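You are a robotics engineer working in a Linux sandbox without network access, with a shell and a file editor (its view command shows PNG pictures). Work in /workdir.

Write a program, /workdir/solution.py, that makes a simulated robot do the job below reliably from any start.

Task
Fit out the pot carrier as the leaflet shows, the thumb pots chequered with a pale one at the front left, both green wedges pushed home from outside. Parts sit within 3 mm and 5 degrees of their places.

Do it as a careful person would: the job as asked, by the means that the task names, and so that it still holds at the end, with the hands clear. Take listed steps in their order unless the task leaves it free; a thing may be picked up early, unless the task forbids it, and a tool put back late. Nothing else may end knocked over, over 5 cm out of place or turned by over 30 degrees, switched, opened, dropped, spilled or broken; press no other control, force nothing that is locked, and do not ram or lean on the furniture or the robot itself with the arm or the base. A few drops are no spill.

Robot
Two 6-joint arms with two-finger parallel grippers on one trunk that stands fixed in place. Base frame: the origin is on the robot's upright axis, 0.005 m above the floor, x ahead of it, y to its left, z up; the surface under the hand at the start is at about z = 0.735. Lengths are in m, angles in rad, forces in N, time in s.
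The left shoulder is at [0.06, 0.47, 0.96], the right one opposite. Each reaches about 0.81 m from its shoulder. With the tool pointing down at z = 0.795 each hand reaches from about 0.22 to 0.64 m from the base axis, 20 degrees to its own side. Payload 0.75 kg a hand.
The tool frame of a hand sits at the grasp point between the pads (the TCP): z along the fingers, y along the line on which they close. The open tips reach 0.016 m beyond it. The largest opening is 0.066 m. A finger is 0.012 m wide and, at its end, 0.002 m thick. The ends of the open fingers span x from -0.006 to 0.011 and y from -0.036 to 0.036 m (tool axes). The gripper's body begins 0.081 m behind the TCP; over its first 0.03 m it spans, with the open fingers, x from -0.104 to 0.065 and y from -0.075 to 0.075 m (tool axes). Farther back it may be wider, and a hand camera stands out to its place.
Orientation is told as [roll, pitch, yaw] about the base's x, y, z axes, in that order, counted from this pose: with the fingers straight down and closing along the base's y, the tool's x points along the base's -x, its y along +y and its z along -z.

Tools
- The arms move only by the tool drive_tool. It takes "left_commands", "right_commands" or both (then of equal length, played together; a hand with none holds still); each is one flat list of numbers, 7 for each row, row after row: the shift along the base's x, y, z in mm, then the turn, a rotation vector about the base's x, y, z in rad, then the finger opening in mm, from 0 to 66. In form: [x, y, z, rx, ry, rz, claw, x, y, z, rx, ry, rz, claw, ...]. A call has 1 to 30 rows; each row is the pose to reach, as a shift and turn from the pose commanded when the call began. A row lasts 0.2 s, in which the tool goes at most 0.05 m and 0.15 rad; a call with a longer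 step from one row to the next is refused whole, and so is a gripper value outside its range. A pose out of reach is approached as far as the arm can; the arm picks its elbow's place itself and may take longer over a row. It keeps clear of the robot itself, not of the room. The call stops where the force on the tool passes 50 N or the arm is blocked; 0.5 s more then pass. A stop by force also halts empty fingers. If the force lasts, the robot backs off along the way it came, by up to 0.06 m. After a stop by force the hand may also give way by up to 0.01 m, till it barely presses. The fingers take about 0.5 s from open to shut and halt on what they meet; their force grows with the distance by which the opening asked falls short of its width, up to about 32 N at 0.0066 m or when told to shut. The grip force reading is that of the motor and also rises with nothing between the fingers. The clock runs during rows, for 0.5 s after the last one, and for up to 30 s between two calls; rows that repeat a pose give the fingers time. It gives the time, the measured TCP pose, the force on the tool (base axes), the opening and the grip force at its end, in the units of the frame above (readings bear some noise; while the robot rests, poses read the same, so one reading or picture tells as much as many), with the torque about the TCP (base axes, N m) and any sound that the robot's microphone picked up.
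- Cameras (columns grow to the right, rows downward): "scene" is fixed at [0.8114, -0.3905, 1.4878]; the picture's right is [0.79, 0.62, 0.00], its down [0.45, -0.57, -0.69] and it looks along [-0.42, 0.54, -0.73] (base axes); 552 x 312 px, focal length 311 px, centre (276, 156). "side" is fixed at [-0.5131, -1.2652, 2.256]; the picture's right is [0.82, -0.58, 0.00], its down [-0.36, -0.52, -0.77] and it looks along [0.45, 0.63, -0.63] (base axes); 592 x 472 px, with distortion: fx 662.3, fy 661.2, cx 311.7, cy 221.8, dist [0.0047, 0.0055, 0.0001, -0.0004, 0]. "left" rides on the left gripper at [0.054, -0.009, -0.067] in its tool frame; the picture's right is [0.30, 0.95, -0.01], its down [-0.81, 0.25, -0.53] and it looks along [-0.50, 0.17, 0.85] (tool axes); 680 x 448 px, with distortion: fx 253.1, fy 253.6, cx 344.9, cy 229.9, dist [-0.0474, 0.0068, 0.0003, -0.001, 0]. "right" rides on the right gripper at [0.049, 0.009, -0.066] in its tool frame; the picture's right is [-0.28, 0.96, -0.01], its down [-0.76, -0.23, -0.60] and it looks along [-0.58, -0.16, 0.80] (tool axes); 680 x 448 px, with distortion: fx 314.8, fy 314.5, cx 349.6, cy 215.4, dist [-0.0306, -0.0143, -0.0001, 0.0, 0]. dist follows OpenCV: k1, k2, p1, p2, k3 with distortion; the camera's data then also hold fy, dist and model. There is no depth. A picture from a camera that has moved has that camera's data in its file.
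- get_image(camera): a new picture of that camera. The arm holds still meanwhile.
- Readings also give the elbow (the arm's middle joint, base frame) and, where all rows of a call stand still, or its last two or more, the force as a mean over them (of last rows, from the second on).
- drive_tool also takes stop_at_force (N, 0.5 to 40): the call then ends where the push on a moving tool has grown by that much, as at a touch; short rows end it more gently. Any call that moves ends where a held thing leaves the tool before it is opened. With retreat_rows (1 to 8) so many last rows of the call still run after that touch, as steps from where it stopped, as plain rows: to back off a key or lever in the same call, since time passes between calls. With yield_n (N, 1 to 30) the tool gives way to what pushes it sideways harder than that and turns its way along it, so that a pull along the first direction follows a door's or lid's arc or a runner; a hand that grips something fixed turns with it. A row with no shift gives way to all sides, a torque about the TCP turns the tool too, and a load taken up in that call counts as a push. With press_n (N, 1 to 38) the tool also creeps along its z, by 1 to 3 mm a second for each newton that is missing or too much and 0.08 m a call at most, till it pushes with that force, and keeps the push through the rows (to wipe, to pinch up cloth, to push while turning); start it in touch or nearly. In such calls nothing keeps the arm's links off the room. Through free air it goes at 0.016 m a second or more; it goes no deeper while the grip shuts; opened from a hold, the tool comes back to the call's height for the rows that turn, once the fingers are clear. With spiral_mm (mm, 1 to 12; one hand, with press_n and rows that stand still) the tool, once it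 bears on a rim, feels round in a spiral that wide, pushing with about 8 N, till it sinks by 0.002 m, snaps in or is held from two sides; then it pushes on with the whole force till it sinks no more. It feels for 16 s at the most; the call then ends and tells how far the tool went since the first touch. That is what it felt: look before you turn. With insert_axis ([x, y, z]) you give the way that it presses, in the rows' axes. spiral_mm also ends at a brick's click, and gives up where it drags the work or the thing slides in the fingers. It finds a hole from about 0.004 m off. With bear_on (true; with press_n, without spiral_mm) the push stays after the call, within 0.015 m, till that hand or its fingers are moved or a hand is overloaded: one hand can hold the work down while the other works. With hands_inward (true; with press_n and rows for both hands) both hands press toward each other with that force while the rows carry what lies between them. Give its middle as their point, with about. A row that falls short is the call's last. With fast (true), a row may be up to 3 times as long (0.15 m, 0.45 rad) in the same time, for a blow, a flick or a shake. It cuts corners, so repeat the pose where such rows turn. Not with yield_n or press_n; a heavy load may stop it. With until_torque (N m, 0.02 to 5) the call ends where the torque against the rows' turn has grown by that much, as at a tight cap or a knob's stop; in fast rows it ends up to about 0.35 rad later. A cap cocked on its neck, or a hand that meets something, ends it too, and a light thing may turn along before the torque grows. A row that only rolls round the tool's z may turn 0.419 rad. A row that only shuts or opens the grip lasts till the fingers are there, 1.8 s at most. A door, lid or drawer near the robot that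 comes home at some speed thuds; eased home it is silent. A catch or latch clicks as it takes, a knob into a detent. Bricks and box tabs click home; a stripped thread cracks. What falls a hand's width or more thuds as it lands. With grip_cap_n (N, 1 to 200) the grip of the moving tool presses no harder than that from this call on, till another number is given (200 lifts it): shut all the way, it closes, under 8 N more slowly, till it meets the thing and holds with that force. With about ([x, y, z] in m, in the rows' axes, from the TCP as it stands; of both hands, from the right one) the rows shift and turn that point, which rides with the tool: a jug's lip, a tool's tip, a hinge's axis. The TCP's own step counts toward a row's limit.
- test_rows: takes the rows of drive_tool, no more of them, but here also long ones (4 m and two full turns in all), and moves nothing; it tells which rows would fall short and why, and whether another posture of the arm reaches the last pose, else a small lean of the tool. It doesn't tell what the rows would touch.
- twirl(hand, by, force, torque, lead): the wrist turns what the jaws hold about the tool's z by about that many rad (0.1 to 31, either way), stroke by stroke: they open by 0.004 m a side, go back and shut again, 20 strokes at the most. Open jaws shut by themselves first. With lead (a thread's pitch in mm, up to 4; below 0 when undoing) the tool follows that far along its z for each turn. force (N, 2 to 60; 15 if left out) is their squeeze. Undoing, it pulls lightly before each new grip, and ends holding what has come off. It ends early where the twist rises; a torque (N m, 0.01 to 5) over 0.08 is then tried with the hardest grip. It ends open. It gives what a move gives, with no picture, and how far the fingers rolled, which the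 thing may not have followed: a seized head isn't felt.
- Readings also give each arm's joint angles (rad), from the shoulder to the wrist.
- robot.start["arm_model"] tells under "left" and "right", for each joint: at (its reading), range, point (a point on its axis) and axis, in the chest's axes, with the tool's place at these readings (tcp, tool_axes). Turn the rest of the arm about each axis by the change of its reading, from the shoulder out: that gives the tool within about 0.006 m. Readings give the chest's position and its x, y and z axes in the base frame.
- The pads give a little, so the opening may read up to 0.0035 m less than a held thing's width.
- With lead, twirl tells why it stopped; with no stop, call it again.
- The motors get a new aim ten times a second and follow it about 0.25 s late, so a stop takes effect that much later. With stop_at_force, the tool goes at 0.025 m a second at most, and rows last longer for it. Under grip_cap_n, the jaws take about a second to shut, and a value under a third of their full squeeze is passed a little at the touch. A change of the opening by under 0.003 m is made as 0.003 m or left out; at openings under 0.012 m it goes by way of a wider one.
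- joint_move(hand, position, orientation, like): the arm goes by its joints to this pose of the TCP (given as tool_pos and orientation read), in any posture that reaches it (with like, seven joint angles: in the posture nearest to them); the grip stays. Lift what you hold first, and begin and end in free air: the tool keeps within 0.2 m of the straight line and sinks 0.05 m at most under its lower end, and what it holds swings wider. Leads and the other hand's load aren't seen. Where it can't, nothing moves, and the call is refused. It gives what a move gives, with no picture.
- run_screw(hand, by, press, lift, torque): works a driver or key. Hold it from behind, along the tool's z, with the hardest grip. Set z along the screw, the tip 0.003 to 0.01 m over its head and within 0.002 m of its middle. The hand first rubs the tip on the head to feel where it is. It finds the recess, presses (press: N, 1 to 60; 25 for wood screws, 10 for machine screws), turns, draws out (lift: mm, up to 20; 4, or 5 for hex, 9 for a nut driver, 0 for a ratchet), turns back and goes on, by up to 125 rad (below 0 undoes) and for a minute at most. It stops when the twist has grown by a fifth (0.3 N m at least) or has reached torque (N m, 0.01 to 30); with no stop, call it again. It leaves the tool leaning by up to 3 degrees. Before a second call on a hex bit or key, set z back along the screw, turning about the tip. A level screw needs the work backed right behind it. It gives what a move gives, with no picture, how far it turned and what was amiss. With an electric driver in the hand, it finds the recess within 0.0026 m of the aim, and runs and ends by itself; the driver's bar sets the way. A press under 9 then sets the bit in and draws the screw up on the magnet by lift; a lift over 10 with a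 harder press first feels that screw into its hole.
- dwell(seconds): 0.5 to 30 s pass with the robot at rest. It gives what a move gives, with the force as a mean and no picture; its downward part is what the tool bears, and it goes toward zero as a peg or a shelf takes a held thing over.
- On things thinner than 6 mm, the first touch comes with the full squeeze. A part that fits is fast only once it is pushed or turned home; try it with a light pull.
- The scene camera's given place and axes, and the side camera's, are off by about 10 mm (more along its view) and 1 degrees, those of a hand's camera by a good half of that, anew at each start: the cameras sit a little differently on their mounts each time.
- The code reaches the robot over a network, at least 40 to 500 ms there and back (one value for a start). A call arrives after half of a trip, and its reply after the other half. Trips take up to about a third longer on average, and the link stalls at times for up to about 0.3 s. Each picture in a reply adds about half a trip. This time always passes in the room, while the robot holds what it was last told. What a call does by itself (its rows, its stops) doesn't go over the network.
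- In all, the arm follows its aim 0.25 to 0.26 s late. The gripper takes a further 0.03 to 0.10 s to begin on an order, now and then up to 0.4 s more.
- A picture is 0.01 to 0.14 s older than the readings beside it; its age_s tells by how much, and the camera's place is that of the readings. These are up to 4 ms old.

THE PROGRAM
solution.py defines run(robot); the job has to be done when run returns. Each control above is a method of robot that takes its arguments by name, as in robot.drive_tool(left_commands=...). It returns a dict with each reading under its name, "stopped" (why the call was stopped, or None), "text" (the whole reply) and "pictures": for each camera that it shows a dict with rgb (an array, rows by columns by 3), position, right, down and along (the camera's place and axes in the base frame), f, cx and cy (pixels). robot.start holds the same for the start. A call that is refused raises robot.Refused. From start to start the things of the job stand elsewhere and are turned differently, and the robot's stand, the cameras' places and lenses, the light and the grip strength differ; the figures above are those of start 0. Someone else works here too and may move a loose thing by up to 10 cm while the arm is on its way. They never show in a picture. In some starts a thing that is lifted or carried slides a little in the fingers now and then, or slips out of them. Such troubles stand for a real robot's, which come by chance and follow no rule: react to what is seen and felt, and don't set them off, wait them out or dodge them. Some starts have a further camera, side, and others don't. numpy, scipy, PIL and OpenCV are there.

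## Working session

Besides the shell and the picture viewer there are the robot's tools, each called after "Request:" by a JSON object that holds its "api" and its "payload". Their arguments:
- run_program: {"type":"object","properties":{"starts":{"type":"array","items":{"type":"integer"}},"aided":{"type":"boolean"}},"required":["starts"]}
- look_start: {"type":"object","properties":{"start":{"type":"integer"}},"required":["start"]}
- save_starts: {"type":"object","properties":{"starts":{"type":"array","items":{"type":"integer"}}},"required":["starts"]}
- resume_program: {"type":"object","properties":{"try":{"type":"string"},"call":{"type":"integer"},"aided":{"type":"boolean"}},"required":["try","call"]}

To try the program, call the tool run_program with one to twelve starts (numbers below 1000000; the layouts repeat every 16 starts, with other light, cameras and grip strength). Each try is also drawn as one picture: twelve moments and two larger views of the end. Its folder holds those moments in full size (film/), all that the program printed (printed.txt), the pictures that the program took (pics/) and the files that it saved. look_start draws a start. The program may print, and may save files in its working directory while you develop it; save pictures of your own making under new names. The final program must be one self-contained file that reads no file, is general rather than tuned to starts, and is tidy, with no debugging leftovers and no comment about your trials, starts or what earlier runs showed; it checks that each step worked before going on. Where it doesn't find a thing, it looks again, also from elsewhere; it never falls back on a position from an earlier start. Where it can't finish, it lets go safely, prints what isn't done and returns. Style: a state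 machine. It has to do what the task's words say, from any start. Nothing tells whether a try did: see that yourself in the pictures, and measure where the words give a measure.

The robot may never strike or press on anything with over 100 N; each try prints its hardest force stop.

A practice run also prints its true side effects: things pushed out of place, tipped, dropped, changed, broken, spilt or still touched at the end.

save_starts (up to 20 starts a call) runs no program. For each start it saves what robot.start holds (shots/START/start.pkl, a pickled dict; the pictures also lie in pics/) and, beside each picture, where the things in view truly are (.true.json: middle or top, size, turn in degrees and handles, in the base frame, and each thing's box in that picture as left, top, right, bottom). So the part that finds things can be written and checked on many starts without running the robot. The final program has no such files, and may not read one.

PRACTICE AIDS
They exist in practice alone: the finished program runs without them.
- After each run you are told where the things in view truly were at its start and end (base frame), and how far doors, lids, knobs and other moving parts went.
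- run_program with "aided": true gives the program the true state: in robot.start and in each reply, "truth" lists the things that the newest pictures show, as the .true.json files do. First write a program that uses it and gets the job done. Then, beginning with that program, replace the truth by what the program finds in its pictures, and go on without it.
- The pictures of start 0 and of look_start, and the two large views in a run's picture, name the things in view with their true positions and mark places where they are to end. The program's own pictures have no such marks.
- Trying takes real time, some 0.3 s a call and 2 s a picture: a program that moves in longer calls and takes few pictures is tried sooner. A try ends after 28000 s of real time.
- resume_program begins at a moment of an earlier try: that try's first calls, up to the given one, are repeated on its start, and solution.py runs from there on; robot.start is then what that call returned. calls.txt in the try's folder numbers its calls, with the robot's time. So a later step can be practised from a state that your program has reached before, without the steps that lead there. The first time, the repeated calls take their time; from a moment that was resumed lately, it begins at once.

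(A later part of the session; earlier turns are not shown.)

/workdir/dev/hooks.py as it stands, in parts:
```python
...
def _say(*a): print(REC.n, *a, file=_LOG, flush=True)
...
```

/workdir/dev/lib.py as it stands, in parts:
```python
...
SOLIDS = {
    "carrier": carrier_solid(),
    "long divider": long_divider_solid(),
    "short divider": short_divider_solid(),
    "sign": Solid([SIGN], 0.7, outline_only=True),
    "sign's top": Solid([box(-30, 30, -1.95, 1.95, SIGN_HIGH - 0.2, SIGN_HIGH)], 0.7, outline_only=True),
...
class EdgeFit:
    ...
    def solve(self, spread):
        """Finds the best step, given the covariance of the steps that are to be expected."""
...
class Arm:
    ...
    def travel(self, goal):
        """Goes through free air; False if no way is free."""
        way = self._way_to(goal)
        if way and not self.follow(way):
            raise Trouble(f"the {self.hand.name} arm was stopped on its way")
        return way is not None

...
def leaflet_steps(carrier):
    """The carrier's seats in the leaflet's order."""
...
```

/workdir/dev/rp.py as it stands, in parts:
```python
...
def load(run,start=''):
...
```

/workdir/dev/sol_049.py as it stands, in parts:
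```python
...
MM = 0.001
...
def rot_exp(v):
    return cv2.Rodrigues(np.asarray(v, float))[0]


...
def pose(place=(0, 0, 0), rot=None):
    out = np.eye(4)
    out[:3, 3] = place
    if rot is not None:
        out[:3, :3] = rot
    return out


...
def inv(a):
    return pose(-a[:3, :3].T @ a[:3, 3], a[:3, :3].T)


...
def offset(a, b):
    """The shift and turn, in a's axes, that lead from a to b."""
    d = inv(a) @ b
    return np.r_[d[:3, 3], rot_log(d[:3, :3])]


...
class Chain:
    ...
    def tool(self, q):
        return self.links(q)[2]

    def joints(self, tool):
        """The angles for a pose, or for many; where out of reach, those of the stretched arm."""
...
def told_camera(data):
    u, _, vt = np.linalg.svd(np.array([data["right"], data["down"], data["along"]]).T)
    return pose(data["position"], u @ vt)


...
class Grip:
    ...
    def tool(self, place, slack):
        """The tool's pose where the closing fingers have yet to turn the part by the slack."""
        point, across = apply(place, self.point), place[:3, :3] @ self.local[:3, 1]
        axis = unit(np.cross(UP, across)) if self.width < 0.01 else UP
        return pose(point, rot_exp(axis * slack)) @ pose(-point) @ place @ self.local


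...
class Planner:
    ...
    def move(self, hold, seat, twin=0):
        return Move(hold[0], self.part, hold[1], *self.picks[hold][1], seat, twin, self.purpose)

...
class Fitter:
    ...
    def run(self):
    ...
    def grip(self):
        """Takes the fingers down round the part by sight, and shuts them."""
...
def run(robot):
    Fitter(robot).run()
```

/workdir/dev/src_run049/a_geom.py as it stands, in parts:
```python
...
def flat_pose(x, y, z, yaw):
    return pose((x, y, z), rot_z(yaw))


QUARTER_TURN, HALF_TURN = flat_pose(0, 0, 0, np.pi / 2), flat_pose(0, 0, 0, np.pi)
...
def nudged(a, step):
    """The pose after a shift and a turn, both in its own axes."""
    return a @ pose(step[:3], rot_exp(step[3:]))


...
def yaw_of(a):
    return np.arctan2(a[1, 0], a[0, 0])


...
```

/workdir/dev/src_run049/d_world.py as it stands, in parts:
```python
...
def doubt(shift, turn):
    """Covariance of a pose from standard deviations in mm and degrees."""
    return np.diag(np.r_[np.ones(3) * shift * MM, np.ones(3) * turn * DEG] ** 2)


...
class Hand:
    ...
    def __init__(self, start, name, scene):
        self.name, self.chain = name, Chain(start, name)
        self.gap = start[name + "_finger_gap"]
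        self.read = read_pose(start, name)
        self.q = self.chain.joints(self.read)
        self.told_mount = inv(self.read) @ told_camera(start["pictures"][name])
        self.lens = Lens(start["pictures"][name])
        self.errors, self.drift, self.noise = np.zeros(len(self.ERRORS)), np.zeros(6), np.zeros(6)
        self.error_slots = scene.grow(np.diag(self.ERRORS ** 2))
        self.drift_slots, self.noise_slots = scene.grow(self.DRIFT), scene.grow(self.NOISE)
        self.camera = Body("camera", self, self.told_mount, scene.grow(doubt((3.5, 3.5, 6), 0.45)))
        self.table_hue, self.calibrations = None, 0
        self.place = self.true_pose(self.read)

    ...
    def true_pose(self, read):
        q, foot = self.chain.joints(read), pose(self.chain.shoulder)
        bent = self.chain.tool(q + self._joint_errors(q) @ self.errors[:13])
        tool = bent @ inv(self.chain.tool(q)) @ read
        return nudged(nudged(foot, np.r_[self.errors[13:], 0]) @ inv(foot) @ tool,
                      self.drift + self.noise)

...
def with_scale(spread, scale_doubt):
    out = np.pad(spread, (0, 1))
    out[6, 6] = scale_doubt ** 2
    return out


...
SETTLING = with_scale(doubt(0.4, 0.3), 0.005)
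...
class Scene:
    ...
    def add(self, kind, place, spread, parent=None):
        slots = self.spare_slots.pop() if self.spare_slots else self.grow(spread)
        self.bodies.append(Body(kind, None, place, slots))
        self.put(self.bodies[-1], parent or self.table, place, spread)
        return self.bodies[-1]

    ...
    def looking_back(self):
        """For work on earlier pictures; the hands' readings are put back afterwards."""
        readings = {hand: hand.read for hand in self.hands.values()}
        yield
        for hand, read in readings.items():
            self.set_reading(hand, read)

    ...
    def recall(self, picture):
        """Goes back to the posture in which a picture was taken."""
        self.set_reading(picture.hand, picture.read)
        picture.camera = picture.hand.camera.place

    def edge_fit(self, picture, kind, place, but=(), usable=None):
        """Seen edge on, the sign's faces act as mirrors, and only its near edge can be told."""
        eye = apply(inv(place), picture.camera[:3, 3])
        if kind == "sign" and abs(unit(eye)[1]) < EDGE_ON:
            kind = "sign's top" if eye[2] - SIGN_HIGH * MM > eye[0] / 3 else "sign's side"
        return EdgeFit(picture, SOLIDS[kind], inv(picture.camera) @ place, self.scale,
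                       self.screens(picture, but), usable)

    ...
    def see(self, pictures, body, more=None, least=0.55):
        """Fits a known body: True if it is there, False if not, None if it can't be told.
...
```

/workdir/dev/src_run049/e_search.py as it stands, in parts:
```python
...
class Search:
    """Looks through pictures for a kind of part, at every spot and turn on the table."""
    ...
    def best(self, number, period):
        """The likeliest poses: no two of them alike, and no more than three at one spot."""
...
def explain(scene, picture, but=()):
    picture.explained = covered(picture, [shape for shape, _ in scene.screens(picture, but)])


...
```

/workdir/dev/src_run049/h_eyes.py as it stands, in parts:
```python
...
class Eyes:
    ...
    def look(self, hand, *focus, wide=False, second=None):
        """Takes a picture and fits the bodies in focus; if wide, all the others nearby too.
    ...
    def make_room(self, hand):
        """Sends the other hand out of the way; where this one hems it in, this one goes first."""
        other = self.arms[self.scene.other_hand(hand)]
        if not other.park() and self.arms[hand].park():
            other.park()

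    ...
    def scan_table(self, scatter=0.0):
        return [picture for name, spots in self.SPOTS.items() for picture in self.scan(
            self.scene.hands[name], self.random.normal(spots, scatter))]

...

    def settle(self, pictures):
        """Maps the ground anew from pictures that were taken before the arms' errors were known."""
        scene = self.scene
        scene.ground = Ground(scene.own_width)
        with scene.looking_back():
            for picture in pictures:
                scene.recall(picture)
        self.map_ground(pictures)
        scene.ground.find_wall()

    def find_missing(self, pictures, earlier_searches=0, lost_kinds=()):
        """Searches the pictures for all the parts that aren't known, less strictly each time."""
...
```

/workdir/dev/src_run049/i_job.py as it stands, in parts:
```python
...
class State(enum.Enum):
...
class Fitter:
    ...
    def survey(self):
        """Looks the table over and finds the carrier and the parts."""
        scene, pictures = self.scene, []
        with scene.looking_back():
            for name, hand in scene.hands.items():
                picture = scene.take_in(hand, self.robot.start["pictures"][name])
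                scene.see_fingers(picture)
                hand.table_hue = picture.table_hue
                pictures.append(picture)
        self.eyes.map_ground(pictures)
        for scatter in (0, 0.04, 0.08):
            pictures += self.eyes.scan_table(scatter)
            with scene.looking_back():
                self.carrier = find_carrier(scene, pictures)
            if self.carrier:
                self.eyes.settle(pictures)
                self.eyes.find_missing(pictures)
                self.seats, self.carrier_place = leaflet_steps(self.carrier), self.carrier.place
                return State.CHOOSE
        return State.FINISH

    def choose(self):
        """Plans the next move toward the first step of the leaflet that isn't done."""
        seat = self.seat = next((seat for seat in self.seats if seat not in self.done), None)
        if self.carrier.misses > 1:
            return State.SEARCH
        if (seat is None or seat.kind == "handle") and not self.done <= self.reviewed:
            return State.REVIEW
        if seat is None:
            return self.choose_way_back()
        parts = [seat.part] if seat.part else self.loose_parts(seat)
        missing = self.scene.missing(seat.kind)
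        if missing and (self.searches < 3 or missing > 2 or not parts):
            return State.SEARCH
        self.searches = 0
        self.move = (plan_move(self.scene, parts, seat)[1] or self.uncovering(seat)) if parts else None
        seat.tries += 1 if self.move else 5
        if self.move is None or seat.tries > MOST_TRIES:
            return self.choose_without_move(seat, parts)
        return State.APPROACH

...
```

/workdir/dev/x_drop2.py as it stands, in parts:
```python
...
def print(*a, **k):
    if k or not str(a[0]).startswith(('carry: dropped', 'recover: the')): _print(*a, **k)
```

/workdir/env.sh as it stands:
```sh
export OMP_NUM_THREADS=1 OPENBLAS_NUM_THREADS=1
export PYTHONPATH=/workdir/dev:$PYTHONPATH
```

```bash
cd /workdir; grep -n "PICK\|TROUBLE" runs/051_start248/trace.txt | head -14; awk '$1>=100 && $1<=260' runs/051_start248/trace.txt | grep "look" | cut -c1-130 | head -60
```

```text
13:22 PICK long divider -> long divider left at [0.438 0.373 0.745] x -19 tilt 0 slack 0 open 34 cpu 25
36:62 PICK middle short divider -> middle short divider left at [0.56  0.456 0.741] x -25 tilt 0 slack 0 open 34 cpu 35
71:137 PICK left short divider -> table left at [0.581 0.533 0.742] x 0 tilt 10 slack 0 open 34 cpu 49
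89:159 PICK left short divider -> left short divider left at [0.579 0.422 0.741] x -25 tilt 20 slack 0 open 34 cpu 55
98:172 TROUBLE the left arm was stopped on its way
100:173 TROUBLE the short divider is not in the fingers
109:181 PICK left short divider -> left short divider left at [0.297 0.508 0.742] x -25 tilt 20 slack 10 open 26 cpu 66
133:220 PICK right short divider -> right short divider left at [0.56  0.453 0.746] x 21 tilt 90 slack 0 open 55 cpu 78
168:268 PICK right short divider -> right short divider left at [ 0.26  -0.02   0.742] x -25 tilt 20 slack 0 open 34 cpu 86
199:331 PICK sign -> sign left at [0.275 0.444 0.745] x 0 tilt 20 slack 0 open 30 cpu 92
223:379 TROUBLE the sign has slid in the fingers
251:443 TROUBLE the sign has slid in the fingers
280:497 PICK pale pot 1 at the front -> pale pot 1 at the front left at [ 0.309 -0.076  0.741] x 0 tilt 20 slack 0 open 66 cpu 113
299:521 PICK pale pot 2 at the back -> pale pot 2 at the back left at [ 0.272 -0.142  0.742] x 0 tilt 20 slack 0 open 66 cpu 118
101   look l cal94/392,r89/420 shl90/420,r93/252 [1.7 0.3 36.1 | -0.0 -0.4 -0.3] in[-0.1 -0.0 -0.9 | 0.1 -1.2 0.0] gap 6.8 car 472
108   look l cal96/393,r90/420 shl92/420,r94/251 [-0.7 0.3 33.4 | 0.1 0.1 0.1] in[-0.1 -0.0 -1.0 | 0.1 -1.2 0.0] gap 6.8 car 472.7
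111   look l cal95/379,r90/420 shl88/420,r93/244 [0.6 -0.7 29.5 | -0.1 -0.5 0.0] in[-0.1 -0.0 -1.0 | 0.1 -1.5 0.0] gap 6.8 car 472
117   look l cal94/389,r90/420 shl90/420,r96/252 [0.5 0.2 34.7 | -0.0 -0.3 -0.2] in[-0.1 -0.0 -1.0 | 0.1 -1.7 0.0] gap 6.8 car 472
120   look l cal96/395,r91/420 shl91/420,r92/257 [-1.0 0.5 33.9 | 0.2 0.2 -0.3] in[-0.1 -0.0 -1.0 | 0.1 -1.8 0.1] gap 6.8 car 472.
123   look l cal94/377,r91/420 shl89/420,r89/236 [-0.0 -0.1 27.0 | 0.1 0.1 -0.3] in[-0.1 -0.0 -1.0 | 0.1 -1.8 0.1] gap 6.8 car 472
126   look l cal97/336,r90/420 shl83/409,r96/170 [0.6 -0.6 12.7 | -0.2 -0.1 -0.1] in[-0.1 -0.0 -1.0 | 0.1 -1.8 0.0] gap 6.8 car 47
129   look l cal98/341,r93/420 shl91/407,r93/156 [0.4 -0.6 8.5 | -0.3 -0.4 -0.1] in[-0.1 -0.0 -0.9 | 0.1 -1.8 0.0] gap 6.8 car 474
132   look l cal96/366,r93/420 shl96/380,r91/124 [0.1 -0.5 0.1 | -0.4 -0.2 -0.2] in[-0.0 -0.0 -0.8 | 0.1 -1.8 0.0] gap 6.8 car 474
137   look l cal97/420,r92/420 shl89/420,r92/174 [0.4 -0.6 0.0 | -0.2 -0.0 0.0] car 474.3 152.0 -103.2
141   look l sh100/349 tool[27.8 1.9 -165.3 | 0.9 0.2 -0.5]
143   look l sh91/420 tool[5.7 -0.9 -27.6 | 0.1 -0.1 0.5]
145   look l sh93/420 tool[0.5 -0.5 0.9 | -0.0 0.0 0.3]
148   look l sh92/420 [103.3 -43.6 37.8 | -0.6 -0.5 40.3] in[-0.6 -0.0 -0.9 | -0.1 0.2 -0.0] gap 7.3
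150   look l ca94/254 sh95/420 [-0.7 1.8 178.8 | 1.3 2.1 0.3] in[-1.0 0.0 -0.5 | 0.0 -0.0 0.0] gap 7.3 car 474.4 151.5 -103.2
152   look l sh98/420 [-1.4 -1.9 19.1 | 0.5 0.7 0.1] in[-1.2 0.0 -0.3 | 0.1 -0.2 0.1] gap 7.3
154   look l sh98/420 [-1.8 0.1 3.9 | 0.2 0.1 0.1] in[-1.3 0.0 -0.2 | 0.2 -0.3 0.1] gap 7.3
156   look l sh98/420 [-2.2 0.3 -0.6 | 0.3 0.1 0.2] in[-1.4 0.0 -0.1 | 0.2 -0.3 0.1] gap 7.3
159   look l sh92/420 [-2.0 0.2 -0.4 | 0.5 0.1 0.3]
162   look l sh99/350 tool[53.7 -1.3 -159.2 | 1.0 -0.0 -0.1]
164   look l sh99/411 tool[10.8 1.7 -29.2 | 1.2 -0.1 -0.3]
166   look l sh99/393 tool[1.1 1.8 0.3 | 0.7 -0.3 0.5]
168   look l sh73/390 tool[-0.8 0.9 0.2 | 0.1 -0.3 0.1]
171   look l sh94/332 [40.4 225.5 32.9 | -0.6 -0.4 -53.8] in[1.2 0.1 -0.4 | 0.8 0.3 0.1] gap 6.8
175   look l 
177   look l 
179   look l 
181   look l 
183   look l sh100/328 tool[62.1 -29.5 -158.6 | -0.3 1.4 -0.7]
185   look l sh95/420 tool[11.5 -4.5 -31.6 | 0.9 -0.2 0.4]
187   look l sh95/417 tool[8.2 -1.0 -23.4 | 0.5 -0.1 -0.0]
189   look l sh92/394 tool[-1.1 -1.8 -0.6 | 0.1 -0.5 -0.1]
191   look l sh93/396 tool[-1.1 -1.7 0.4 | -0.1 -0.2 0.1]
194   look l sh94/332 [257.1 -244.1 31.0 | 9.2 -7.2 -65.6] in[0.3 -0.0 0.2 | 0.6 0.7 0.1] gap 6.8
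197   look l ca93/420 sh93/329 [4.2 2.0 165.4 | 1.6 -0.9 0.9] in[-0.1 -0.0 0.6 | 0.6 0.6 0.2] gap 6.8 car 474.6 151.6 -103.3
201   look l cal95/413,r85/420 shl86/329,r94/206 [-3.8 0.8 52.0 | 0.2 -0.0 0.1] in[-0.2 -0.0 0.7 | 0.6 0.4 0.2] gap 6.8 car 474.6 
206   look l cal97/318,r85/420 shl83/329,r95/205 [-0.4 0.2 34.1 | 0.2 0.0 0.1] in[-0.4 0.0 0.8 | 0.6 0.3 0.2] gap 6.8 car 474.6 15
209   look l cal97/282,r86/420 shl85/331,r98/194 [-0.0 0.1 26.6 | 0.2 -0.0 -0.1] in[-0.5 0.0 0.9 | 0.6 0.3 0.2] gap 6.8 car 474.6 
212   look l cal99/225,r87/420 shl89/324,r94/165 [0.1 -0.2 11.5 | -0.1 -0.2 0.2] in[-0.6 0.0 1.0 | 0.6 0.4 0.2] gap 6.8 car 474.7 
215   look l cal99/194,r89/420 shl95/307,r91/121 [0.1 0.3 -0.4 | 0.0 -0.3 0.2] in[-0.7 0.0 1.0 | 0.6 0.5 0.2] gap 6.8 car 474.7 15
220   look l cal96/376,r89/420 shr91/161,l100/420 [0.1 -0.5 -0.6 | -2.2 -0.2 0.3] car 474.7 151.2 -103.2
224   look l sh97/205 tool[-1.3 5.6 -176.7 | 1.4 -0.7 0.6]
226   look l sh96/346 tool[-0.3 -4.1 -32.7 | 0.3 -0.4 -0.2]
228   look l sh95/345 tool[-0.2 -0.1 -24.6 | -0.4 -0.4 -0.2]
230   look l sh97/351 tool[0.9 -1.2 0.1 | -0.1 0.2 -0.2]
233   look l sh95/329 [0.8 368.9 21.0 | 77.8 -53.5 -54.3] in[-0.6 -0.1 -0.4 | 1.3 -0.1 0.4] gap 28.2
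235   look l sh98/350 [-35.8 -193.8 218.1 | 29.1 10.5 8.8] in[-0.6 -0.2 -0.4 | 1.1 -0.1 0.4] gap 28.2
238   look r shr91/408,l99/343 [-36.5 -193.9 218.2 | 29.1 10.5 9.0]
241   look r shr93/420,l99/341 tool[-3.4 -0.6 -30.0 | 0.2 -0.2 0.3]
244   look r shr90/420,l99/333 tool[-1.3 0.4 -0.6 | -0.0 -0.2 0.1]
249   look r sh92/297 [-37.1 -193.5 217.2 | 29.3 10.5 9.1] in[0.7 0.0 -0.1 | 0.1 -0.0 0.1] gap 6.8
252   look r sh78/290 [-2.0 0.5 173.5 | 0.8 7.1 0.9] in[0.9 0.0 1.1 | 0.1 9.3 -0.0] gap 6.8 car 474.8 151.3 -103.2
254   look r sh76/296 [-3.3 -0.4 177.4 | -2.3 7.0 -0.8] in[0.9 -0.0 1.2 | 0.0 9.2 -0.0] gap 6.8 car 474.8 151.3 -103.2
256   look r sh80/297 [2.6 2.1 20.5 | 0.2 0.0 -0.1] in[0.9 -0.0 1.3 | 0.0 9.1 -0.0] gap 6.8
259   look r sh82/297 [0.4 -0.1 2.9 | 0.1 -0.1 -0.2] in[0.8 -0.0 1.4 | -0.0 9.1 -0.0] gap 6.8
```

```bash
cd /workdir && . ./env.sh && cat > dev/replay.py <<'E'
# replay.py solution_file run start last : feeds a final run's pictures to the program (trace in /tmp/rp/trace.txt)
import sys,glob,json,pickle,os,cv2,numpy as np
sol,RUN,ST,LAST=sys.argv[1],int(sys.argv[2]),sys.argv[3],int(sys.argv[4])
src=open(sol).read()+open('/workdir/dev/hooks.py').read()
os.makedirs('/tmp/rp',exist_ok=True);os.chdir('/tmp/rp');np.set_printoptions(suppress=True,linewidth=200)
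exec(compile(src,'sol','exec'))
_num=lambda f:int(f.split('/')[-1].split('_')[0])
FS=[f for f in sorted(glob.glob('/workdir/runs/%03d_start%s/pics/*.png'%(RUN,ST)),key=_num) if ('left' in f or 'right' in f) and _num(f)>0]
class Fake:
    class Refused(Exception): pass
    def __init__(s):
        s.start=pickle.load(open('/workdir/shots/%s/start.pkl'%ST,'rb'));s.k=0;s.n=0
    def get_image(s,camera):
        f=FS[s.k]
        if _num(f)>LAST: sys.exit()
        if camera not in f.split('/')[-1]: print('DIVERGED at',f);sys.exit()
        s.k+=1;s.n=_num(f);d=json.load(open(f[:-3]+'json'));d['rgb']=cv2.imread(f)[...,::-1].copy()
        h=_F[0].scene.hands[camera];o=offset(h.read,told_camera(d)@inv(h.told_mount))
        if np.linalg.norm(o[:3])>.03: _say('NOTE pose jump',o.round(3))
        return dict(pictures={camera:d})
    def drive_tool(s,**kw):
        F=_F[0];r=dict(stopped=None,text='')
        for n,h in F.scene.hands.items():
            read,gap=h.read,h.gap
            if n+'_commands' in kw:
                row=np.array(kw[n+'_commands'][-7:]);aim=F.arms[h].aim
                aim=pose(aim[:3,3]+row[:3]*MM,rot_exp(row[3:6])@aim[:3,:3])
                read=h.chain.tool(h.chain.joints(aim)-F.arms[h].lag);gap=row[6]*MM
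                if F.move and F.move.hand is h and (gap<.001): gap=F.move.grip.width-.0006
                for f in FS[s.k:s.k+4]:
                    if n in f.split('/')[-1]:
                        nxt=told_camera(json.load(open(f[:-3]+'json')))@inv(h.told_mount);o=offset(read,nxt)
                        if np.linalg.norm(o[:3])<.025: read=nxt
                        break
                if np.abs(row[:6]).max()<1e-6: read=h.read
            r[n+'_finger_gap']=gap;r[n+'_read']=read;r[n+'_joint angles']=[0,0,0,2,0,0,0]
        return r
_rp=read_pose
def read_pose(reply,name): return reply[name+'_read'] if name+'_read' in reply else _rp(reply,name)
REC=Fake();run(REC)
E
timeout 570 python3 dev/replay.py /workdir/dev/sol_049.py 49 248 250; grep "PICK\|TROUBLE\|NOTE" /tmp/rp/trace.txt | cut -c1-140;  awk '$1>=140' /tmp/rp/trace.txt | grep "look\|moved" | cut -c1-130 | head -50
```

```text
enter: the arm doesn't hold the short divider steady
DIVERGED at /workdir/runs/049_start248/pics/154_right.png
28 PICK long divider -> long divider left at [0.44  0.368 0.739] x 20 tilt 0 slack 0 open 34 cpu 19
91 PICK middle short divider -> middle short divider left at [0.561 0.451 0.738] x -25 tilt 0 slack 0 open 34 cpu 29
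151 TROUBLE the arm doesn't hold the short divider steady
153 NOTE pose jump [ 0.008 -0.01   0.181  0.002  0.016  0.016]
141   look l cal97/386,r27/420 shl87/420,r34/250 [0.5 0.3 35.4 | -0.0 0.1 0.1] in[0.1 -0.0 -1.3 | 0.3 0.7 -0.0] gap 7.0 car 483.3 
144   look l cal98/389,r27/420 shl87/420,r33/247 [0.2 0.6 35.9 | -0.0 -0.2 -0.3] in[0.1 -0.0 -1.3 | 0.3 0.8 -0.0] gap 7.0 car 483.
148   look l cal97/367,r26/420 shl90/420,r27/221 [-0.2 0.2 25.9 | -0.0 -0.4 -0.3] in[0.1 -0.0 -1.2 | 0.3 0.5 -0.0] gap 7.0 car 483
151   look l cal97/357,r27/420 shl95/405,r33/155 [-0.5 0.1 9.0 | 0.1 0.2 0.2] in[0.1 -0.0 -1.3 | 0.3 0.5 0.0] gap 7.0 car 482.7 12
153   look l ca96/361 sh96/396 [0.5 -0.5 -0.1 | -0.2 -0.0 0.2] in[0.1 -0.0 -1.3 | 0.3 0.4 0.0] gap 7.0 car 482.6 120.5 -102.8
```

```bash
cd /workdir && awk '$1<140' /tmp/rp/trace.txt | cut -c1-160 | head -48; head -24 runs/051_start248/trace.txt | cut -c1-150 | tail -12
```

```text
0 SURVEY cpu 1
4   look l 
7   look l 
9   look l 
12   look l 
14   look l 
17   look l 
21   look r 
23   look r 
26   look r 
28   look r 
28 CHOOSE cpu 19
28 PICK long divider -> long divider left at [0.44  0.368 0.739] x 20 tilt 0 slack 0 open 34 cpu 19
32   look l ca!27/381 lo99/420 tool[2.7 1.7 -157.5 | 0.2 -0.1 -0.1]
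32 GRIP cpu 19
35   look l lo94/420 tool[1.2 -0.2 -29.6 | -0.4 0.1 0.2]
37   look l lo93/420 tool[-0.1 -0.3 1.1 | 0.1 -0.3 0.3]
37 LIFT cpu 20
41   look l lo86/420 [-207.3 -86.0 34.7 | -0.1 0.2 -79.3] in[0.1 -0.0 -1.3 | 0.1 0.1 -0.1] gap 7.0
41 CARRY cpu 20
43    moved ca [23.3 16.2  0.2] [ 0.3  0.2 -0.6]
43    moved lo [ 0.4 -0.  -2.8] [ 0.  -1.9 -0.2]
43    moved po [-19.3 -15.6   0.7] [-0.   0.1 -4. ]
43   look l ca93/420 lo86/420 [23.6 15.0 167.7 | 1.8 -2.4 0.7] in[-0.1 -0.0 0.8 | 0.2 1.9 0.1] gap 7.0 car 485.4 120.7 -103.2
49   look l cal94/420,r28/420 lol81/420,r57/420 [1.0 1.4 42.9 | 0.8 -0.3 -0.0] in[-0.2 -0.0 0.9 | 0.2 1.9 0.1] gap 7.0 car 483.4 121.1 -103.1
49 ENTER cpu 21
58   look l cal94/420,r30/420 lol78/420,r57/420 [-0.1 -1.0 35.6 | 0.2 -0.1 -0.4] in[-0.1 -0.0 0.9 | 0.2 1.8 0.1] gap 7.0 car 483.4 121.4 -103.2
62   look l cal94/420,r29/420 lol79/420,r55/420 [0.2 -0.7 35.9 | 0.1 -0.0 -0.3] in[-0.1 -0.0 0.9 | 0.2 1.9 0.1] gap 7.0 car 483.3 121.3 -103.1
62   dip
66   look l cal95/420,r29/420 lol79/420,r56/420 [-0.5 -0.6 35.7 | -0.2 -0.0 0.1] in[-0.1 -0.0 0.9 | 0.2 1.9 0.1] gap 7.0 car 483.2 121.4 -103.1
69    moved lo [-0.4  0.1  0.5] [ 0.1  1.1 -0.1]
69   look l cal95/420,r34/420 lol85/420,r51/420 [-0.7 -0.7 28.5 | -0.3 1.2 0.1] in[-0.1 -0.1 0.8 | 0.3 0.8 0.2] gap 7.0 car 483.5 121.2 -103.2
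76   look l cal96/417,r30/420 lol80/420,r54/420 [0.4 -0.1 35.2 | -0.1 -0.1 -0.2] in[-0.1 -0.1 0.8 | 0.3 0.7 0.2] gap 7.0 car 483.4 121.1 -103.1
76   dip
79   look l cal94/416,r32/420 lol83/420,r54/420 [-0.1 -0.4 26.2 | -0.2 -0.3 -0.1] in[-0.1 -0.1 0.9 | 0.3 1.0 0.2] gap 7.0 car 483.4 121.1 -103.1
79 FEED cpu 23
83   look l cal95/390,r32/420 lol88/420,r52/420 [-0.7 -0.2 12.4 | -0.1 0.1 0.1] in[-0.1 -0.1 0.8 | 0.3 1.1 0.2] gap 7.0 car 483.4 120.8 -103.0
86   look l cal91/339,r34/420 lol89/420,r45/378 [-0.6 -0.1 -0.1 | 0.2 0.1 0.0] in[-0.1 -0.1 0.8 | 0.3 1.0 0.2] gap 7.0 car 483.2 120.8 -102.9
86 RELEASE cpu 24
86 CHECK cpu 24
91   look l cal94/420,r35/420 lol86/420,r48/415 [-0.6 -0.3 -0.2 | 0.2 0.1 0.0] car 483.1 120.6 -102.9
91 CHOOSE cpu 24
91 PICK middle short divider -> middle short divider left at [0.561 0.451 0.738] x -25 tilt 0 slack 0 open 34 cpu 29
97   look l sh100/319 tool[-3.4 0.2 -168.4 | 1.4 -1.6 -0.1]
97 GRIP cpu 29
100   look l sh95/420 tool[-0.2 0.7 -29.9 | -0.0 -0.5 -0.1]
102   look l sh86/420 tool[-0.2 -0.3 -0.4 | 0.2 -0.2 -0.2]
102 LIFT cpu 30
22 PICK long divider -> long divider left at [0.438 0.373 0.745] x -19 tilt 0 slack 0 open 34 cpu 25
25   look l lo98/420 tool[1.2 1.8 -158.1 | 0.2 -0.1 -0.1]
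26 GRIP cpu 25
27   look l lo91/420 tool[2.0 0.2 -30.2 | -0.3 0.0 0.3]
29   look l lo93/420 tool[-0.7 -0.1 0.7 | 0.1 -0.2 0.4]
30 LIFT cpu 26
32   look l lo88/420 [203.9 85.0 33.1 | 0.1 0.0 -78.8] in[0.6 -0.0 -1.0 | 0.1 0.3 -0.1] gap 6.8
32 CARRY cpu 26
34   look l ca91/420 lo85/420 [1.1 -1.1 165.8 | -1.6 0.7 0.3] in[0.4 -0.0 -1.0 | 0.1 0.2 -0.1] gap 6.8 car 472.9 154.8 -103.0
38   look l cal91/420,r89/420 lol81/420,r86/420 [-0.1 -0.9 48.9 | -0.5 0.1 -0.6] in[0.3 0.0 -0.9 | 0.1 0.2 -0.1] gap 6.8 car 472.9 154.8 -103.0
38 ENTER cpu 27
45   look l cal93/419,r90/420 lol80/420,r92/420 [0.0 0.7 35.5 | 0.1 -0.1 0.1] in[0.3 -0.0 -1.0 | 0.1 0.3 -0.1] gap 6.8 car 472.9 154.7 -103.0
```

```bash
cd /workdir && cat src/e_search.py
```

```text
# ---------------------------------------------------------------- finding parts on the table

STUFF = {"carrier": "wood", "handle": "wood", "wedge": "green"}
PERIODS = {"pot": np.pi / 2, "wedge": 2 * np.pi}
SLATS = ("long divider", "short divider", "sign")
TOPPLED = {"pot": (np.pi / 2 - POT_TAPER, np.pi), **{kind: (np.pi / 2,) for kind in SLATS}}
AT_REST = {kind: doubt((2.5, 2.5, 3), (2, 1.5, 3)) if kind in SLATS
           else doubt((2.5, 2.5, 0.3), (0.3, 0.3, 4)) for kind in SOLIDS}


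def covered(picture, shapes):
    """Which pixels these shapes, given in the camera's axes, cover."""
    mask = np.zeros(picture.size[::-1], np.uint8)
    for shape in shapes:
        for piece in shape.solid.pieces:
            points = apply(shape.place, piece * shape.scale)
            points = np.linspace(points[:, None], points, 5).reshape(-1, 3)
            points = points[points[:, 2] > 0.3 * np.linalg.norm(points, axis=1)]
            if len(points) > 2:
                outline = cv2.convexHull(np.round(picture.project(points)).astype(np.int32))
                cv2.fillConvexPoly(mask, outline, 1)
    return cv2.dilate(mask, np.ones((5, 5))) > 0


class Search:
    """Looks through pictures for a kind of part, at every spot and turn on the table."""

    def __init__(self, scene, pictures, kind, rest, blur):
        self.scene, self.pictures, self.kind, self.blur = scene, pictures, kind, blur
        self.solid, self.cell = SOLIDS[kind], 1.3 * blur * MM
        corners = self.solid.corners @ rest.T * scene.scale
        middle = (corners.min(0) + corners.max(0)) / 2
        self.lying = pose((-middle[0], -middle[1], -corners[:, 2].min()), rest)
        self.radius = np.linalg.norm((corners - middle)[:, :2], axis=1).max()
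        self.breadth = np.ptp(corners[:, :2], axis=0).min()
        self._choose_edges()

    def _choose_edges(self):
        """Takes points on the edges that show from most sides, and points just within."""
        solid = self.solid
        eyes = [rot_z(a) @ (0.2, 0, 0.35) for a in np.arange(8) * np.pi / 4 + 0.3]
        lifted = solid.points + solid.outward * 0.1 * MM
        shown = np.mean([solid.hit(eye, lifted) > 1 for eye in apply(inv(self.lying), eyes)], 0)
        chosen = np.flatnonzero((shown > 0.6) & ~solid.hollow)
        ways = np.abs(solid.along[chosen]).argmax(1)
        chosen = chosen[np.argsort(solid.rank[chosen] * np.bincount(ways)[ways] ** 0.3)[:240]]
        chosen = np.random.default_rng(0).permutation(chosen)[:60]
        points = solid.points[chosen] * self.scene.scale
        self.points = apply(self.lying, points)
        self.ahead = apply(self.lying, points + solid.along[chosen] * MM)
        self.within = apply(self.lying, points - solid.outward[chosen] * 2.7 * MM)[:24]

    def _filled(self, spots, height):
        """Whether the pictures leave room for the part's colour at this height over each spot."""
        points = np.dstack([spots, np.full(spots.shape[:2], self.scene.table_z + height)])
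        votes = np.zeros(spots.shape[:2])
        for picture in self.pictures:
            pixels = picture.pixels(points)
            stuff = cv2.dilate(picture.stuff[STUFF.get(self.kind, "any")], np.ones((5, 5)))
            vote = np.where(picture.explained, 0, stuff / 85 - 2).astype(np.float32)
            near = np.linalg.norm(points - picture.camera[:3, 3], axis=2) < 0.6
            votes += picture.sample(vote, pixels) * picture.inside(pixels) * near
        on_table = self.scene.ground.in_the_open(spots, 0.025 + self.breadth / 2)
        return np.where(on_table, np.sign(np.round(votes)), -1)

    def _roomy_places(self, period):
        """Rows of x, y and turn at which the part would lie within its colour."""
        spots = np.stack(np.mgrid[0.15:0.85:self.cell, -0.42:0.72:self.cell], -1)
        levels, level_of = np.unique(np.round(self.within[:, 2] / 0.006), return_inverse=True)
        rim = int(self.radius / self.cell) + 2
        filled = np.array([np.pad(self._filled(spots, self.within[level_of == k, 2].mean()), rim)
                           for k in range(len(levels))], np.int8)
        rows, columns = spots.shape[:2]
        places, fills = [], []
        for yaw in np.arange(0, period, min(1.2 * self.cell / self.radius, 0.14)):
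            cells = np.round((self.within @ rot_z(yaw).T)[:, :2] / self.cell).astype(int) + rim
            fill = sum(filled[k, i:i + rows, j:j + columns] for k, (i, j) in zip(level_of, cells))
            roomy = fill > 0.55 * len(cells)
            places.append(np.c_[spots[roomy], np.full(roomy.sum(), yaw)])
            fills.append(fill[roomy])
        return np.concatenate(places)[np.argsort(-np.concatenate(fills), kind="stable")[:150000]]

    def _edge_scores(self, places, count):
        turns = Rotation.from_rotvec(places[:, 2:] * UP).as_matrix().transpose(0, 2, 1)
        feet = np.c_[places[:, :2], np.full(len(places), self.scene.table_z)]
        total, weight = np.zeros(len(places)), np.zeros(len(places))
        for picture in self.pictures:
            near = (picture.inside(picture.pixels(feet), -20)
                    & (np.linalg.norm(feet - picture.camera[:3, 3], axis=1) < 0.55))
            axes = (turns[near] @ picture.camera[:3, :3]).astype(np.float32)
            origins = apply(inv(picture.camera), feet[near]).astype(np.float32)[:, None]
            pixels, ahead = (picture.project(p[:count].astype(np.float32) @ axes + origins)
                             for p in (self.points, self.ahead))
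            column, row = np.clip(pixels + 0.5, 0, picture.size - 1).astype(int).transpose(2, 0, 1)
            shown = picture.inside(pixels) & ~picture.explained[row, column]
            bins = bin_of((ahead - pixels)[..., ::-1] * (-1, 1))
            total[near] += (picture.edge_maps(self.blur / 2)[bins, row, column] * shown).sum(1)
            weight[near] += shown.sum(1)
        return total / 255 / (weight + 0.6 * count)

    def best(self, number, period):
        """The likeliest poses: no two of them alike, and no more than three at one spot."""
        places = self._roomy_places(period)
        for count, kept in ((16, 6000), (60, 2000)):
            if len(places):
                scores = np.concatenate([self._edge_scores(places[k:k + 5000], count)
                                         for k in range(0, len(places), 5000)])
                places = places[np.argsort(-scores)[:min(kept, (scores > 0.1).sum())]]
        found = np.zeros((0, 3))
        while len(places) and len(found) < number:
            found = np.r_[found, places[:1]]
            apart = np.linalg.norm((places - found[-1])[:, :2], axis=1)
            turned = self.radius * np.abs(wrap(places[:, 2] - found[-1, 2], period))
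            crowded = (np.linalg.norm((found - found[-1])[:, :2], axis=1) < 0.02).sum() > 2
            places = places[apart > 0.02 if crowded else apart + turned > 5 * self.cell]
        return [flat_pose(x, y, self.scene.table_z, yaw) @ self.lying for x, y, yaw in found]


def explain(scene, picture, but=()):
    picture.explained = covered(picture, [shape for shape, _ in scene.screens(picture, but)])


def find_carrier(scene, pictures):
    """Finds the carrier picture by picture, as the arms' errors aren't known yet."""
    spread, found = with_scale(doubt((8, 8, 10), 2.3), 0.02), []
    on_holder = SOLIDS["carrier"].points[:, 1] < -68 * MM
    front = np.zeros(3)
    for picture in pictures:
        explain(scene, picture)
        for place in Search(scene, [picture], "carrier", np.eye(3), 6).best(3, np.pi):
            fit = scene.edge_fit(picture, "carrier", place).solve(spread)
            if fit.share > 0.72 and fit.count > 250:
                place = nudged(place, fit.step[:6])
                found.append((fit.share, picture, place))
                for way in (place, place @ HALF_TURN):
                    holder = scene.edge_fit(picture, "carrier", way, usable=on_holder)
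                    front -= way[:3, 1] * holder.count * (holder.solve(SETTLING).share - 0.5)
                break
    if not found:
        return None
    found.sort(key=lambda f: -f[0])
    place = found[0][2] @ (HALF_TURN if found[0][2][:3, 1] @ front > 0 else np.eye(4))
    carrier = scene.add("carrier", flat_pose(*place[:2, 3], scene.table_z, yaw_of(place)),
                        doubt((25, 25, 0.05), (0.02, 0.02, 5)))
    surest = [picture for _, picture, _ in found]
    for picture in surest + [p for p in pictures if p not in surest]:
        scene.recall(picture)
        picture.hand.calibrations += bool(scene.see([picture], carrier, least=0.7))
    return carrier


def fullest_views(scene, pictures, kind, place, but=()):
    """Unsolved fits to the three pictures that would show the most of a supposed part."""
    near = sorted(pictures, key=lambda p: np.linalg.norm((p.camera - place)[:3, 3]))
    fits = [scene.edge_fit(p, kind, place, but) for p in near
            if p.inside(p.pixels(place[:3, 3]), -60)]
    return sorted(fits, key=lambda fit: -fit.count)[:3]


def support(scene, pictures, kind, place, but=()):
    """The share of a supposed part's edges that the three best pictures of it show."""
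    spread = with_scale(in_own_axes(doubt((2, 2, 1.5), (0.7, 0.7, 2)), place), 0.003)
    fits = [fit.solve(spread) for fit in fullest_views(scene, pictures, kind, place, but)]
    return mean_of(fits, lambda fit: fit.share, 12)


def fitted_askew(scene, pictures, kind, place):
    """The pose near this one that the pictures show, for a part that may lie on something."""
    to_middle = adjoint(pose(SOLIDS[kind].middle))
    spread = to_middle @ in_own_axes(doubt((4, 4, 4), (6, 6, 5)), place) @ to_middle.T
    for picture in [fit.picture for fit in fullest_views(scene, pictures, kind, place)]:
        fit = scene.edge_fit(picture, kind, place).solve(with_scale(spread, 0.002))
        if fit.share > 0.6:
            place = nudged(place, fit.step[:6])
            spread = doubt(1, 0.3) + 4 * np.linalg.inv(fit.information + fit.stiffness)[:6, :6]
    return place


def lettering(views, place):
    """How many times brighter than its face the words on the upper half of a supposed sign are."""
    def level(picture, low, high, percent):
        band = np.stack(np.mgrid[-20:21, :1, low:high], -1).reshape(-1, 3) * MM
        return np.percentile(picture.sample(picture.level, picture.pixels(apply(place, band))), percent)

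    return np.mean([level(p, 26, 46, 90) / (1 + max(level(p, 14, 20, 90), level(p, 26, 46, 25)))
                    for p in views] or [0])


def lettering_up(scene, pictures, place):
    """The pose of a supposed sign, turned so that its lettering is at its top; None without any."""
    views = [fit.picture for fit in fullest_views(scene, pictures, "sign", place)]
    middle = pose(SOLIDS["sign"].middle * scene.scale)
    turned = [place @ middle @ pose(rot=rot_y(k * np.pi / 2)) @ inv(middle) for k in range(4)]
    place = fitted_askew(scene, pictures, "sign", max(turned, key=lambda way: lettering(views, way)))
    return place if lettering(views, place) > 1.25 else None


def fallen_places(scene, pictures, kind):
    """The likeliest poses of a part that was dropped or knocked over."""
    slopes = (0, 9 * DEG) if SOLIDS[kind].radius > 0.05 else (0,)
    rests = [rot_y(slope) @ rot_x(roll) for slope in slopes for roll in (0, *TOPPLED.get(kind, ()))]
    places = [fitted_askew(scene, pictures, kind, place) for rest in rests
              for place in Search(scene, pictures, kind, rest, 3).best(10, 2 * np.pi)]
    if kind == "sign":
        places = [lettering_up(scene, pictures, place) for place in places]
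    return [place for place in places if place is not None]


def refind_carrier(scene, pictures, carrier):
    """Finds the carrier after it was moved, with all that it holds; whether it showed."""
    load = [body for body in scene.bodies if carrier in (body, body.parent)]
    for picture in pictures:
        scene.recall(picture)
        explain(scene, picture, load)
    best, most = None, 0.62
    for place in Search(scene, pictures, "carrier", np.eye(3), 3).best(8, np.pi):
        place = place @ (HALF_TURN if place[:3, 0] @ carrier.place[:3, 0] < 0 else np.eye(4))
        with scene.supposing(carrier, place):
            share = support(scene, pictures, "carrier", place, [carrier])
        if share > most:
            best, most = place, share
    if best is None:
        return False
    scene.put(carrier, scene.table, best, doubt((3, 3, 0.05), (0.02, 0.02, 2)))
    for picture in pictures:
        scene.recall(picture)
        scene.see([picture], carrier, least=0.62)
    return True


def is_vacant(scene, kind, place):
    shape = Shape(SOLIDS[kind], place, scene.scale)
    core = apply(place, (shape.solid.points - shape.solid.outward * 2.4 * MM)[::7] * scene.scale)
    others = scene.shapes(scene.of_kind("stand") if kind == "sign" else ())
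    return (all(np.mean(other.solid.depth(other.own(core)) > 0) < 0.1 for other in others)
            and all(np.linalg.norm(scene.shape(twin).middle - shape.middle) > 0.016
                    for twin in scene.of_kind(kind)))


def find_parts(scene, pictures, kind, number, least, fallen=False):
    """Adds up to that many parts of a kind that show this least share of edges; returns them."""
    for picture in pictures:
        scene.recall(picture)
        explain(scene, picture)
    if fallen:
        places = fallen_places(scene, pictures, kind)
    else:
        search = Search(scene, pictures, kind, np.eye(3), 2.4)
        places = search.best(14 + 3 * number, PERIODS.get(kind, np.pi))
    if kind == "pot":
        places += [place @ QUARTER_TURN for place in places]
    shares = [support(scene, pictures, kind, place) for place in places]
    found, spread = [], doubt(2, 2.5) if fallen else AT_REST[kind]
    for k in np.argsort(shares)[::-1]:
        if shares[k] > least and len(found) < number and is_vacant(scene, kind, places[k]):
            found.append(scene.add(kind, places[k], in_own_axes(spread, places[k])))
            found[-1].askew = fallen
    for picture in pictures:
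        scene.recall(picture)
        for body in found:
            if scene.see([picture], body, least=0.65) and kind == "pot":
                scene.study_pot(picture, body)
    return found
```

```bash
cd /workdir && . ./env.sh && grep -n "calibrations\|find_carrier" src/*.py dev/*.py | grep -v "^dev/lib\|^dev/sol" ; python3 - <<'E'
p='src/e_search.py';s=open(p).read()
a=s.index('def find_carrier');b=s.index('def fullest_views')
s=s[:a]+'''Sighting = collections.namedtuple("Sighting", "picture place share")
UNCALIBRATED = with_scale(doubt((8, 8, 10), 2.3), 0.02)


def sight_carrier(scene, pictures):
    """Finds the carrier picture by picture, as the arms' errors aren't known yet."""
    for picture in pictures:
        explain(scene, picture)
        for place in Search(scene, [picture], "carrier", np.eye(3), 6).best(3, np.pi):
            fit = scene.edge_fit(picture, "carrier", place).solve(UNCALIBRATED)
            if fit.share > 0.72 and fit.count > 250:
                yield Sighting(picture, nudged(place, fit.step[:6]), fit.share)
                break


def front_of_carrier(scene, sightings):
    """The direction in which the sightings show the sign's holder."""
    on_holder, front = SOLIDS["carrier"].points[:, 1] < -68 * MM, np.zeros(3)
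    for picture, place, _ in sightings:
        for way in (place, place @ HALF_TURN):
            holder = scene.edge_fit(picture, "carrier", way, usable=on_holder)
            front -= way[:3, 1] * holder.count * (holder.solve(SETTLING).share - 0.5)
    return front


def add_carrier(scene, pictures, sightings):
    """Puts the carrier into the scene, and learns the arms' errors from the pictures of it."""
    sightings = sorted(sightings, key=lambda sighting: -sighting.share)
    place = sightings[0].place
    yaw = yaw_of(place) + np.pi * (place[:3, 1] @ front_of_carrier(scene, sightings) > 0)
    carrier = scene.add("carrier", flat_pose(*place[:2, 3], scene.table_z, yaw),
                        doubt((25, 25, 0.05), (0.02, 0.02, 5)))
    surest = [sighting.picture for sighting in sightings]
    with scene.looking_back():
        for picture in surest + [p for p in pictures if p not in surest]:
            scene.recall(picture)
            scene.see([picture], carrier, least=0.7)
    return carrier


'''+s[b:]
open(p,'w').write(s)
p='src/d_world.py';s=open(p).read()
s=s.replace("        self.table_hue, self.calibrations = None, 0\n","        self.table_hue = None\n")
open(p,'w').write(s)
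p='src/h_eyes.py';s=open(p).read()
s=s.replace('''    def settle(self, pictures):''','''    def still_holds(self, sighting):
        """Whether the carrier shows at the same place again, seen from the same posture."""
        scene, hand = self.scene, sighting.picture.hand
        self.make_room(hand)
        if not self.arms[hand].travel(hand.true_pose(sighting.picture.read)):
            return False
        spread = with_scale(doubt(2, 0.5), 0.02)
        fit = scene.edge_fit(self.look(hand), "carrier", sighting.place).solve(spread)
        return fit.share > 0.62 and np.linalg.norm(fit.step[:2]) < 7 * MM

    def settle(self, pictures):''')
open(p,'w').write(s)
p='src/i_job.py';s=open(p).read()
a=s.index('        for scatter in (0, 0.04, 0.08):');b=s.index('    def choose(self):')
s=s[:a]+'''        for scatter in (0, 0.01, 0.04, 0.08):
            pictures += self.eyes.scan_table(scatter)
            sightings = list(sight_carrier(scene, pictures))
            if sightings and self.eyes.still_holds(sightings[0]):
                self.carrier = add_carrier(scene, pictures, sightings)
                self.eyes.settle(pictures)
                self.eyes.find_missing(pictures)
                self.seats, self.carrier_place = leaflet_steps(self.carrier), self.carrier.place
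                return State.CHOOSE
            pictures = []
        return State.FINISH

'''+s[b:]
s=s.replace('''"""Looks the table over and finds the carrier and the parts."""''','''"""Finds the carrier and the parts; it begins anew if the carrier is moved meanwhile."""''')
open(p,'w').write(s)
E
head -22 src/a_geom.py
```

```text
src/d_world.py:67:        self.table_hue, self.calibrations = None, 0
src/e_search.py:125:def find_carrier(scene, pictures):
src/e_search.py:150:        picture.hand.calibrations += bool(scene.see([picture], carrier, least=0.7))
src/e_search.py:211:def refind_carrier(scene, pictures, carrier):
src/i_job.py:278:                self.carrier = find_carrier(scene, pictures)
src/i_job.py:345:                if not refind_carrier(self.scene, pictures, self.carrier):
dev/t_find.py:18:    find_carrier(sc,P);print('#',s,[h.calibrations for h in sc.hands.values()],end=' ')
dev/t_miss.py:4:    sc,P=pictures(run,s);find_carrier(sc,P);TL,_=truth(s)
dev/t_ov.py:8:    sc,P=pictures(run,s);find_carrier(sc,P)
dev/t_scenes.py:5:    sc,P=pictures(run,s);find_carrier(sc,P)
dev/t_shade.py:4:    sc,P=pictures(run,s);find_carrier(sc,P);find_parts(sc,P,'handle',1,[(np.eye(3),np.pi)]);find_parts(sc,P,'pot',8,[(np.eye(3),np.pi/2)]);TL,_=truth(s);o=[]
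dev/t_sign.py:4:    sc,P=pictures(7,s);find_carrier(sc,P);TL,_=truth(s)
dev/t_stand.py:5:    sc,P=pictures(7,s);find_carrier(sc,P);TL,_=truth(s)
dev/track.py:17:car=find_carrier(scene,ps);del ps
dev/track2.py:17:car=find_carrier(scene,ps);del ps
"""Fits out the pot carrier: dividers, sign, thumb pots, handle and wedges.

Every part has a solid model. The hand cameras fit the edges of these models to
their pictures, which tells where the parts are and where the hands truly are.
A state machine takes the leaflet's steps in order and checks each by sight.
Lengths are in m, except in the drawings of the parts, which are in mm.
"""
import contextlib
import copy
import enum
import functools
import itertools

import cv2
import numpy as np
from scipy import ndimage
from scipy.spatial import ConvexHull
from scipy.spatial.transform import Rotation

MM = 0.001
DEG = np.pi / 180
HANDS = ("left", "right")
```

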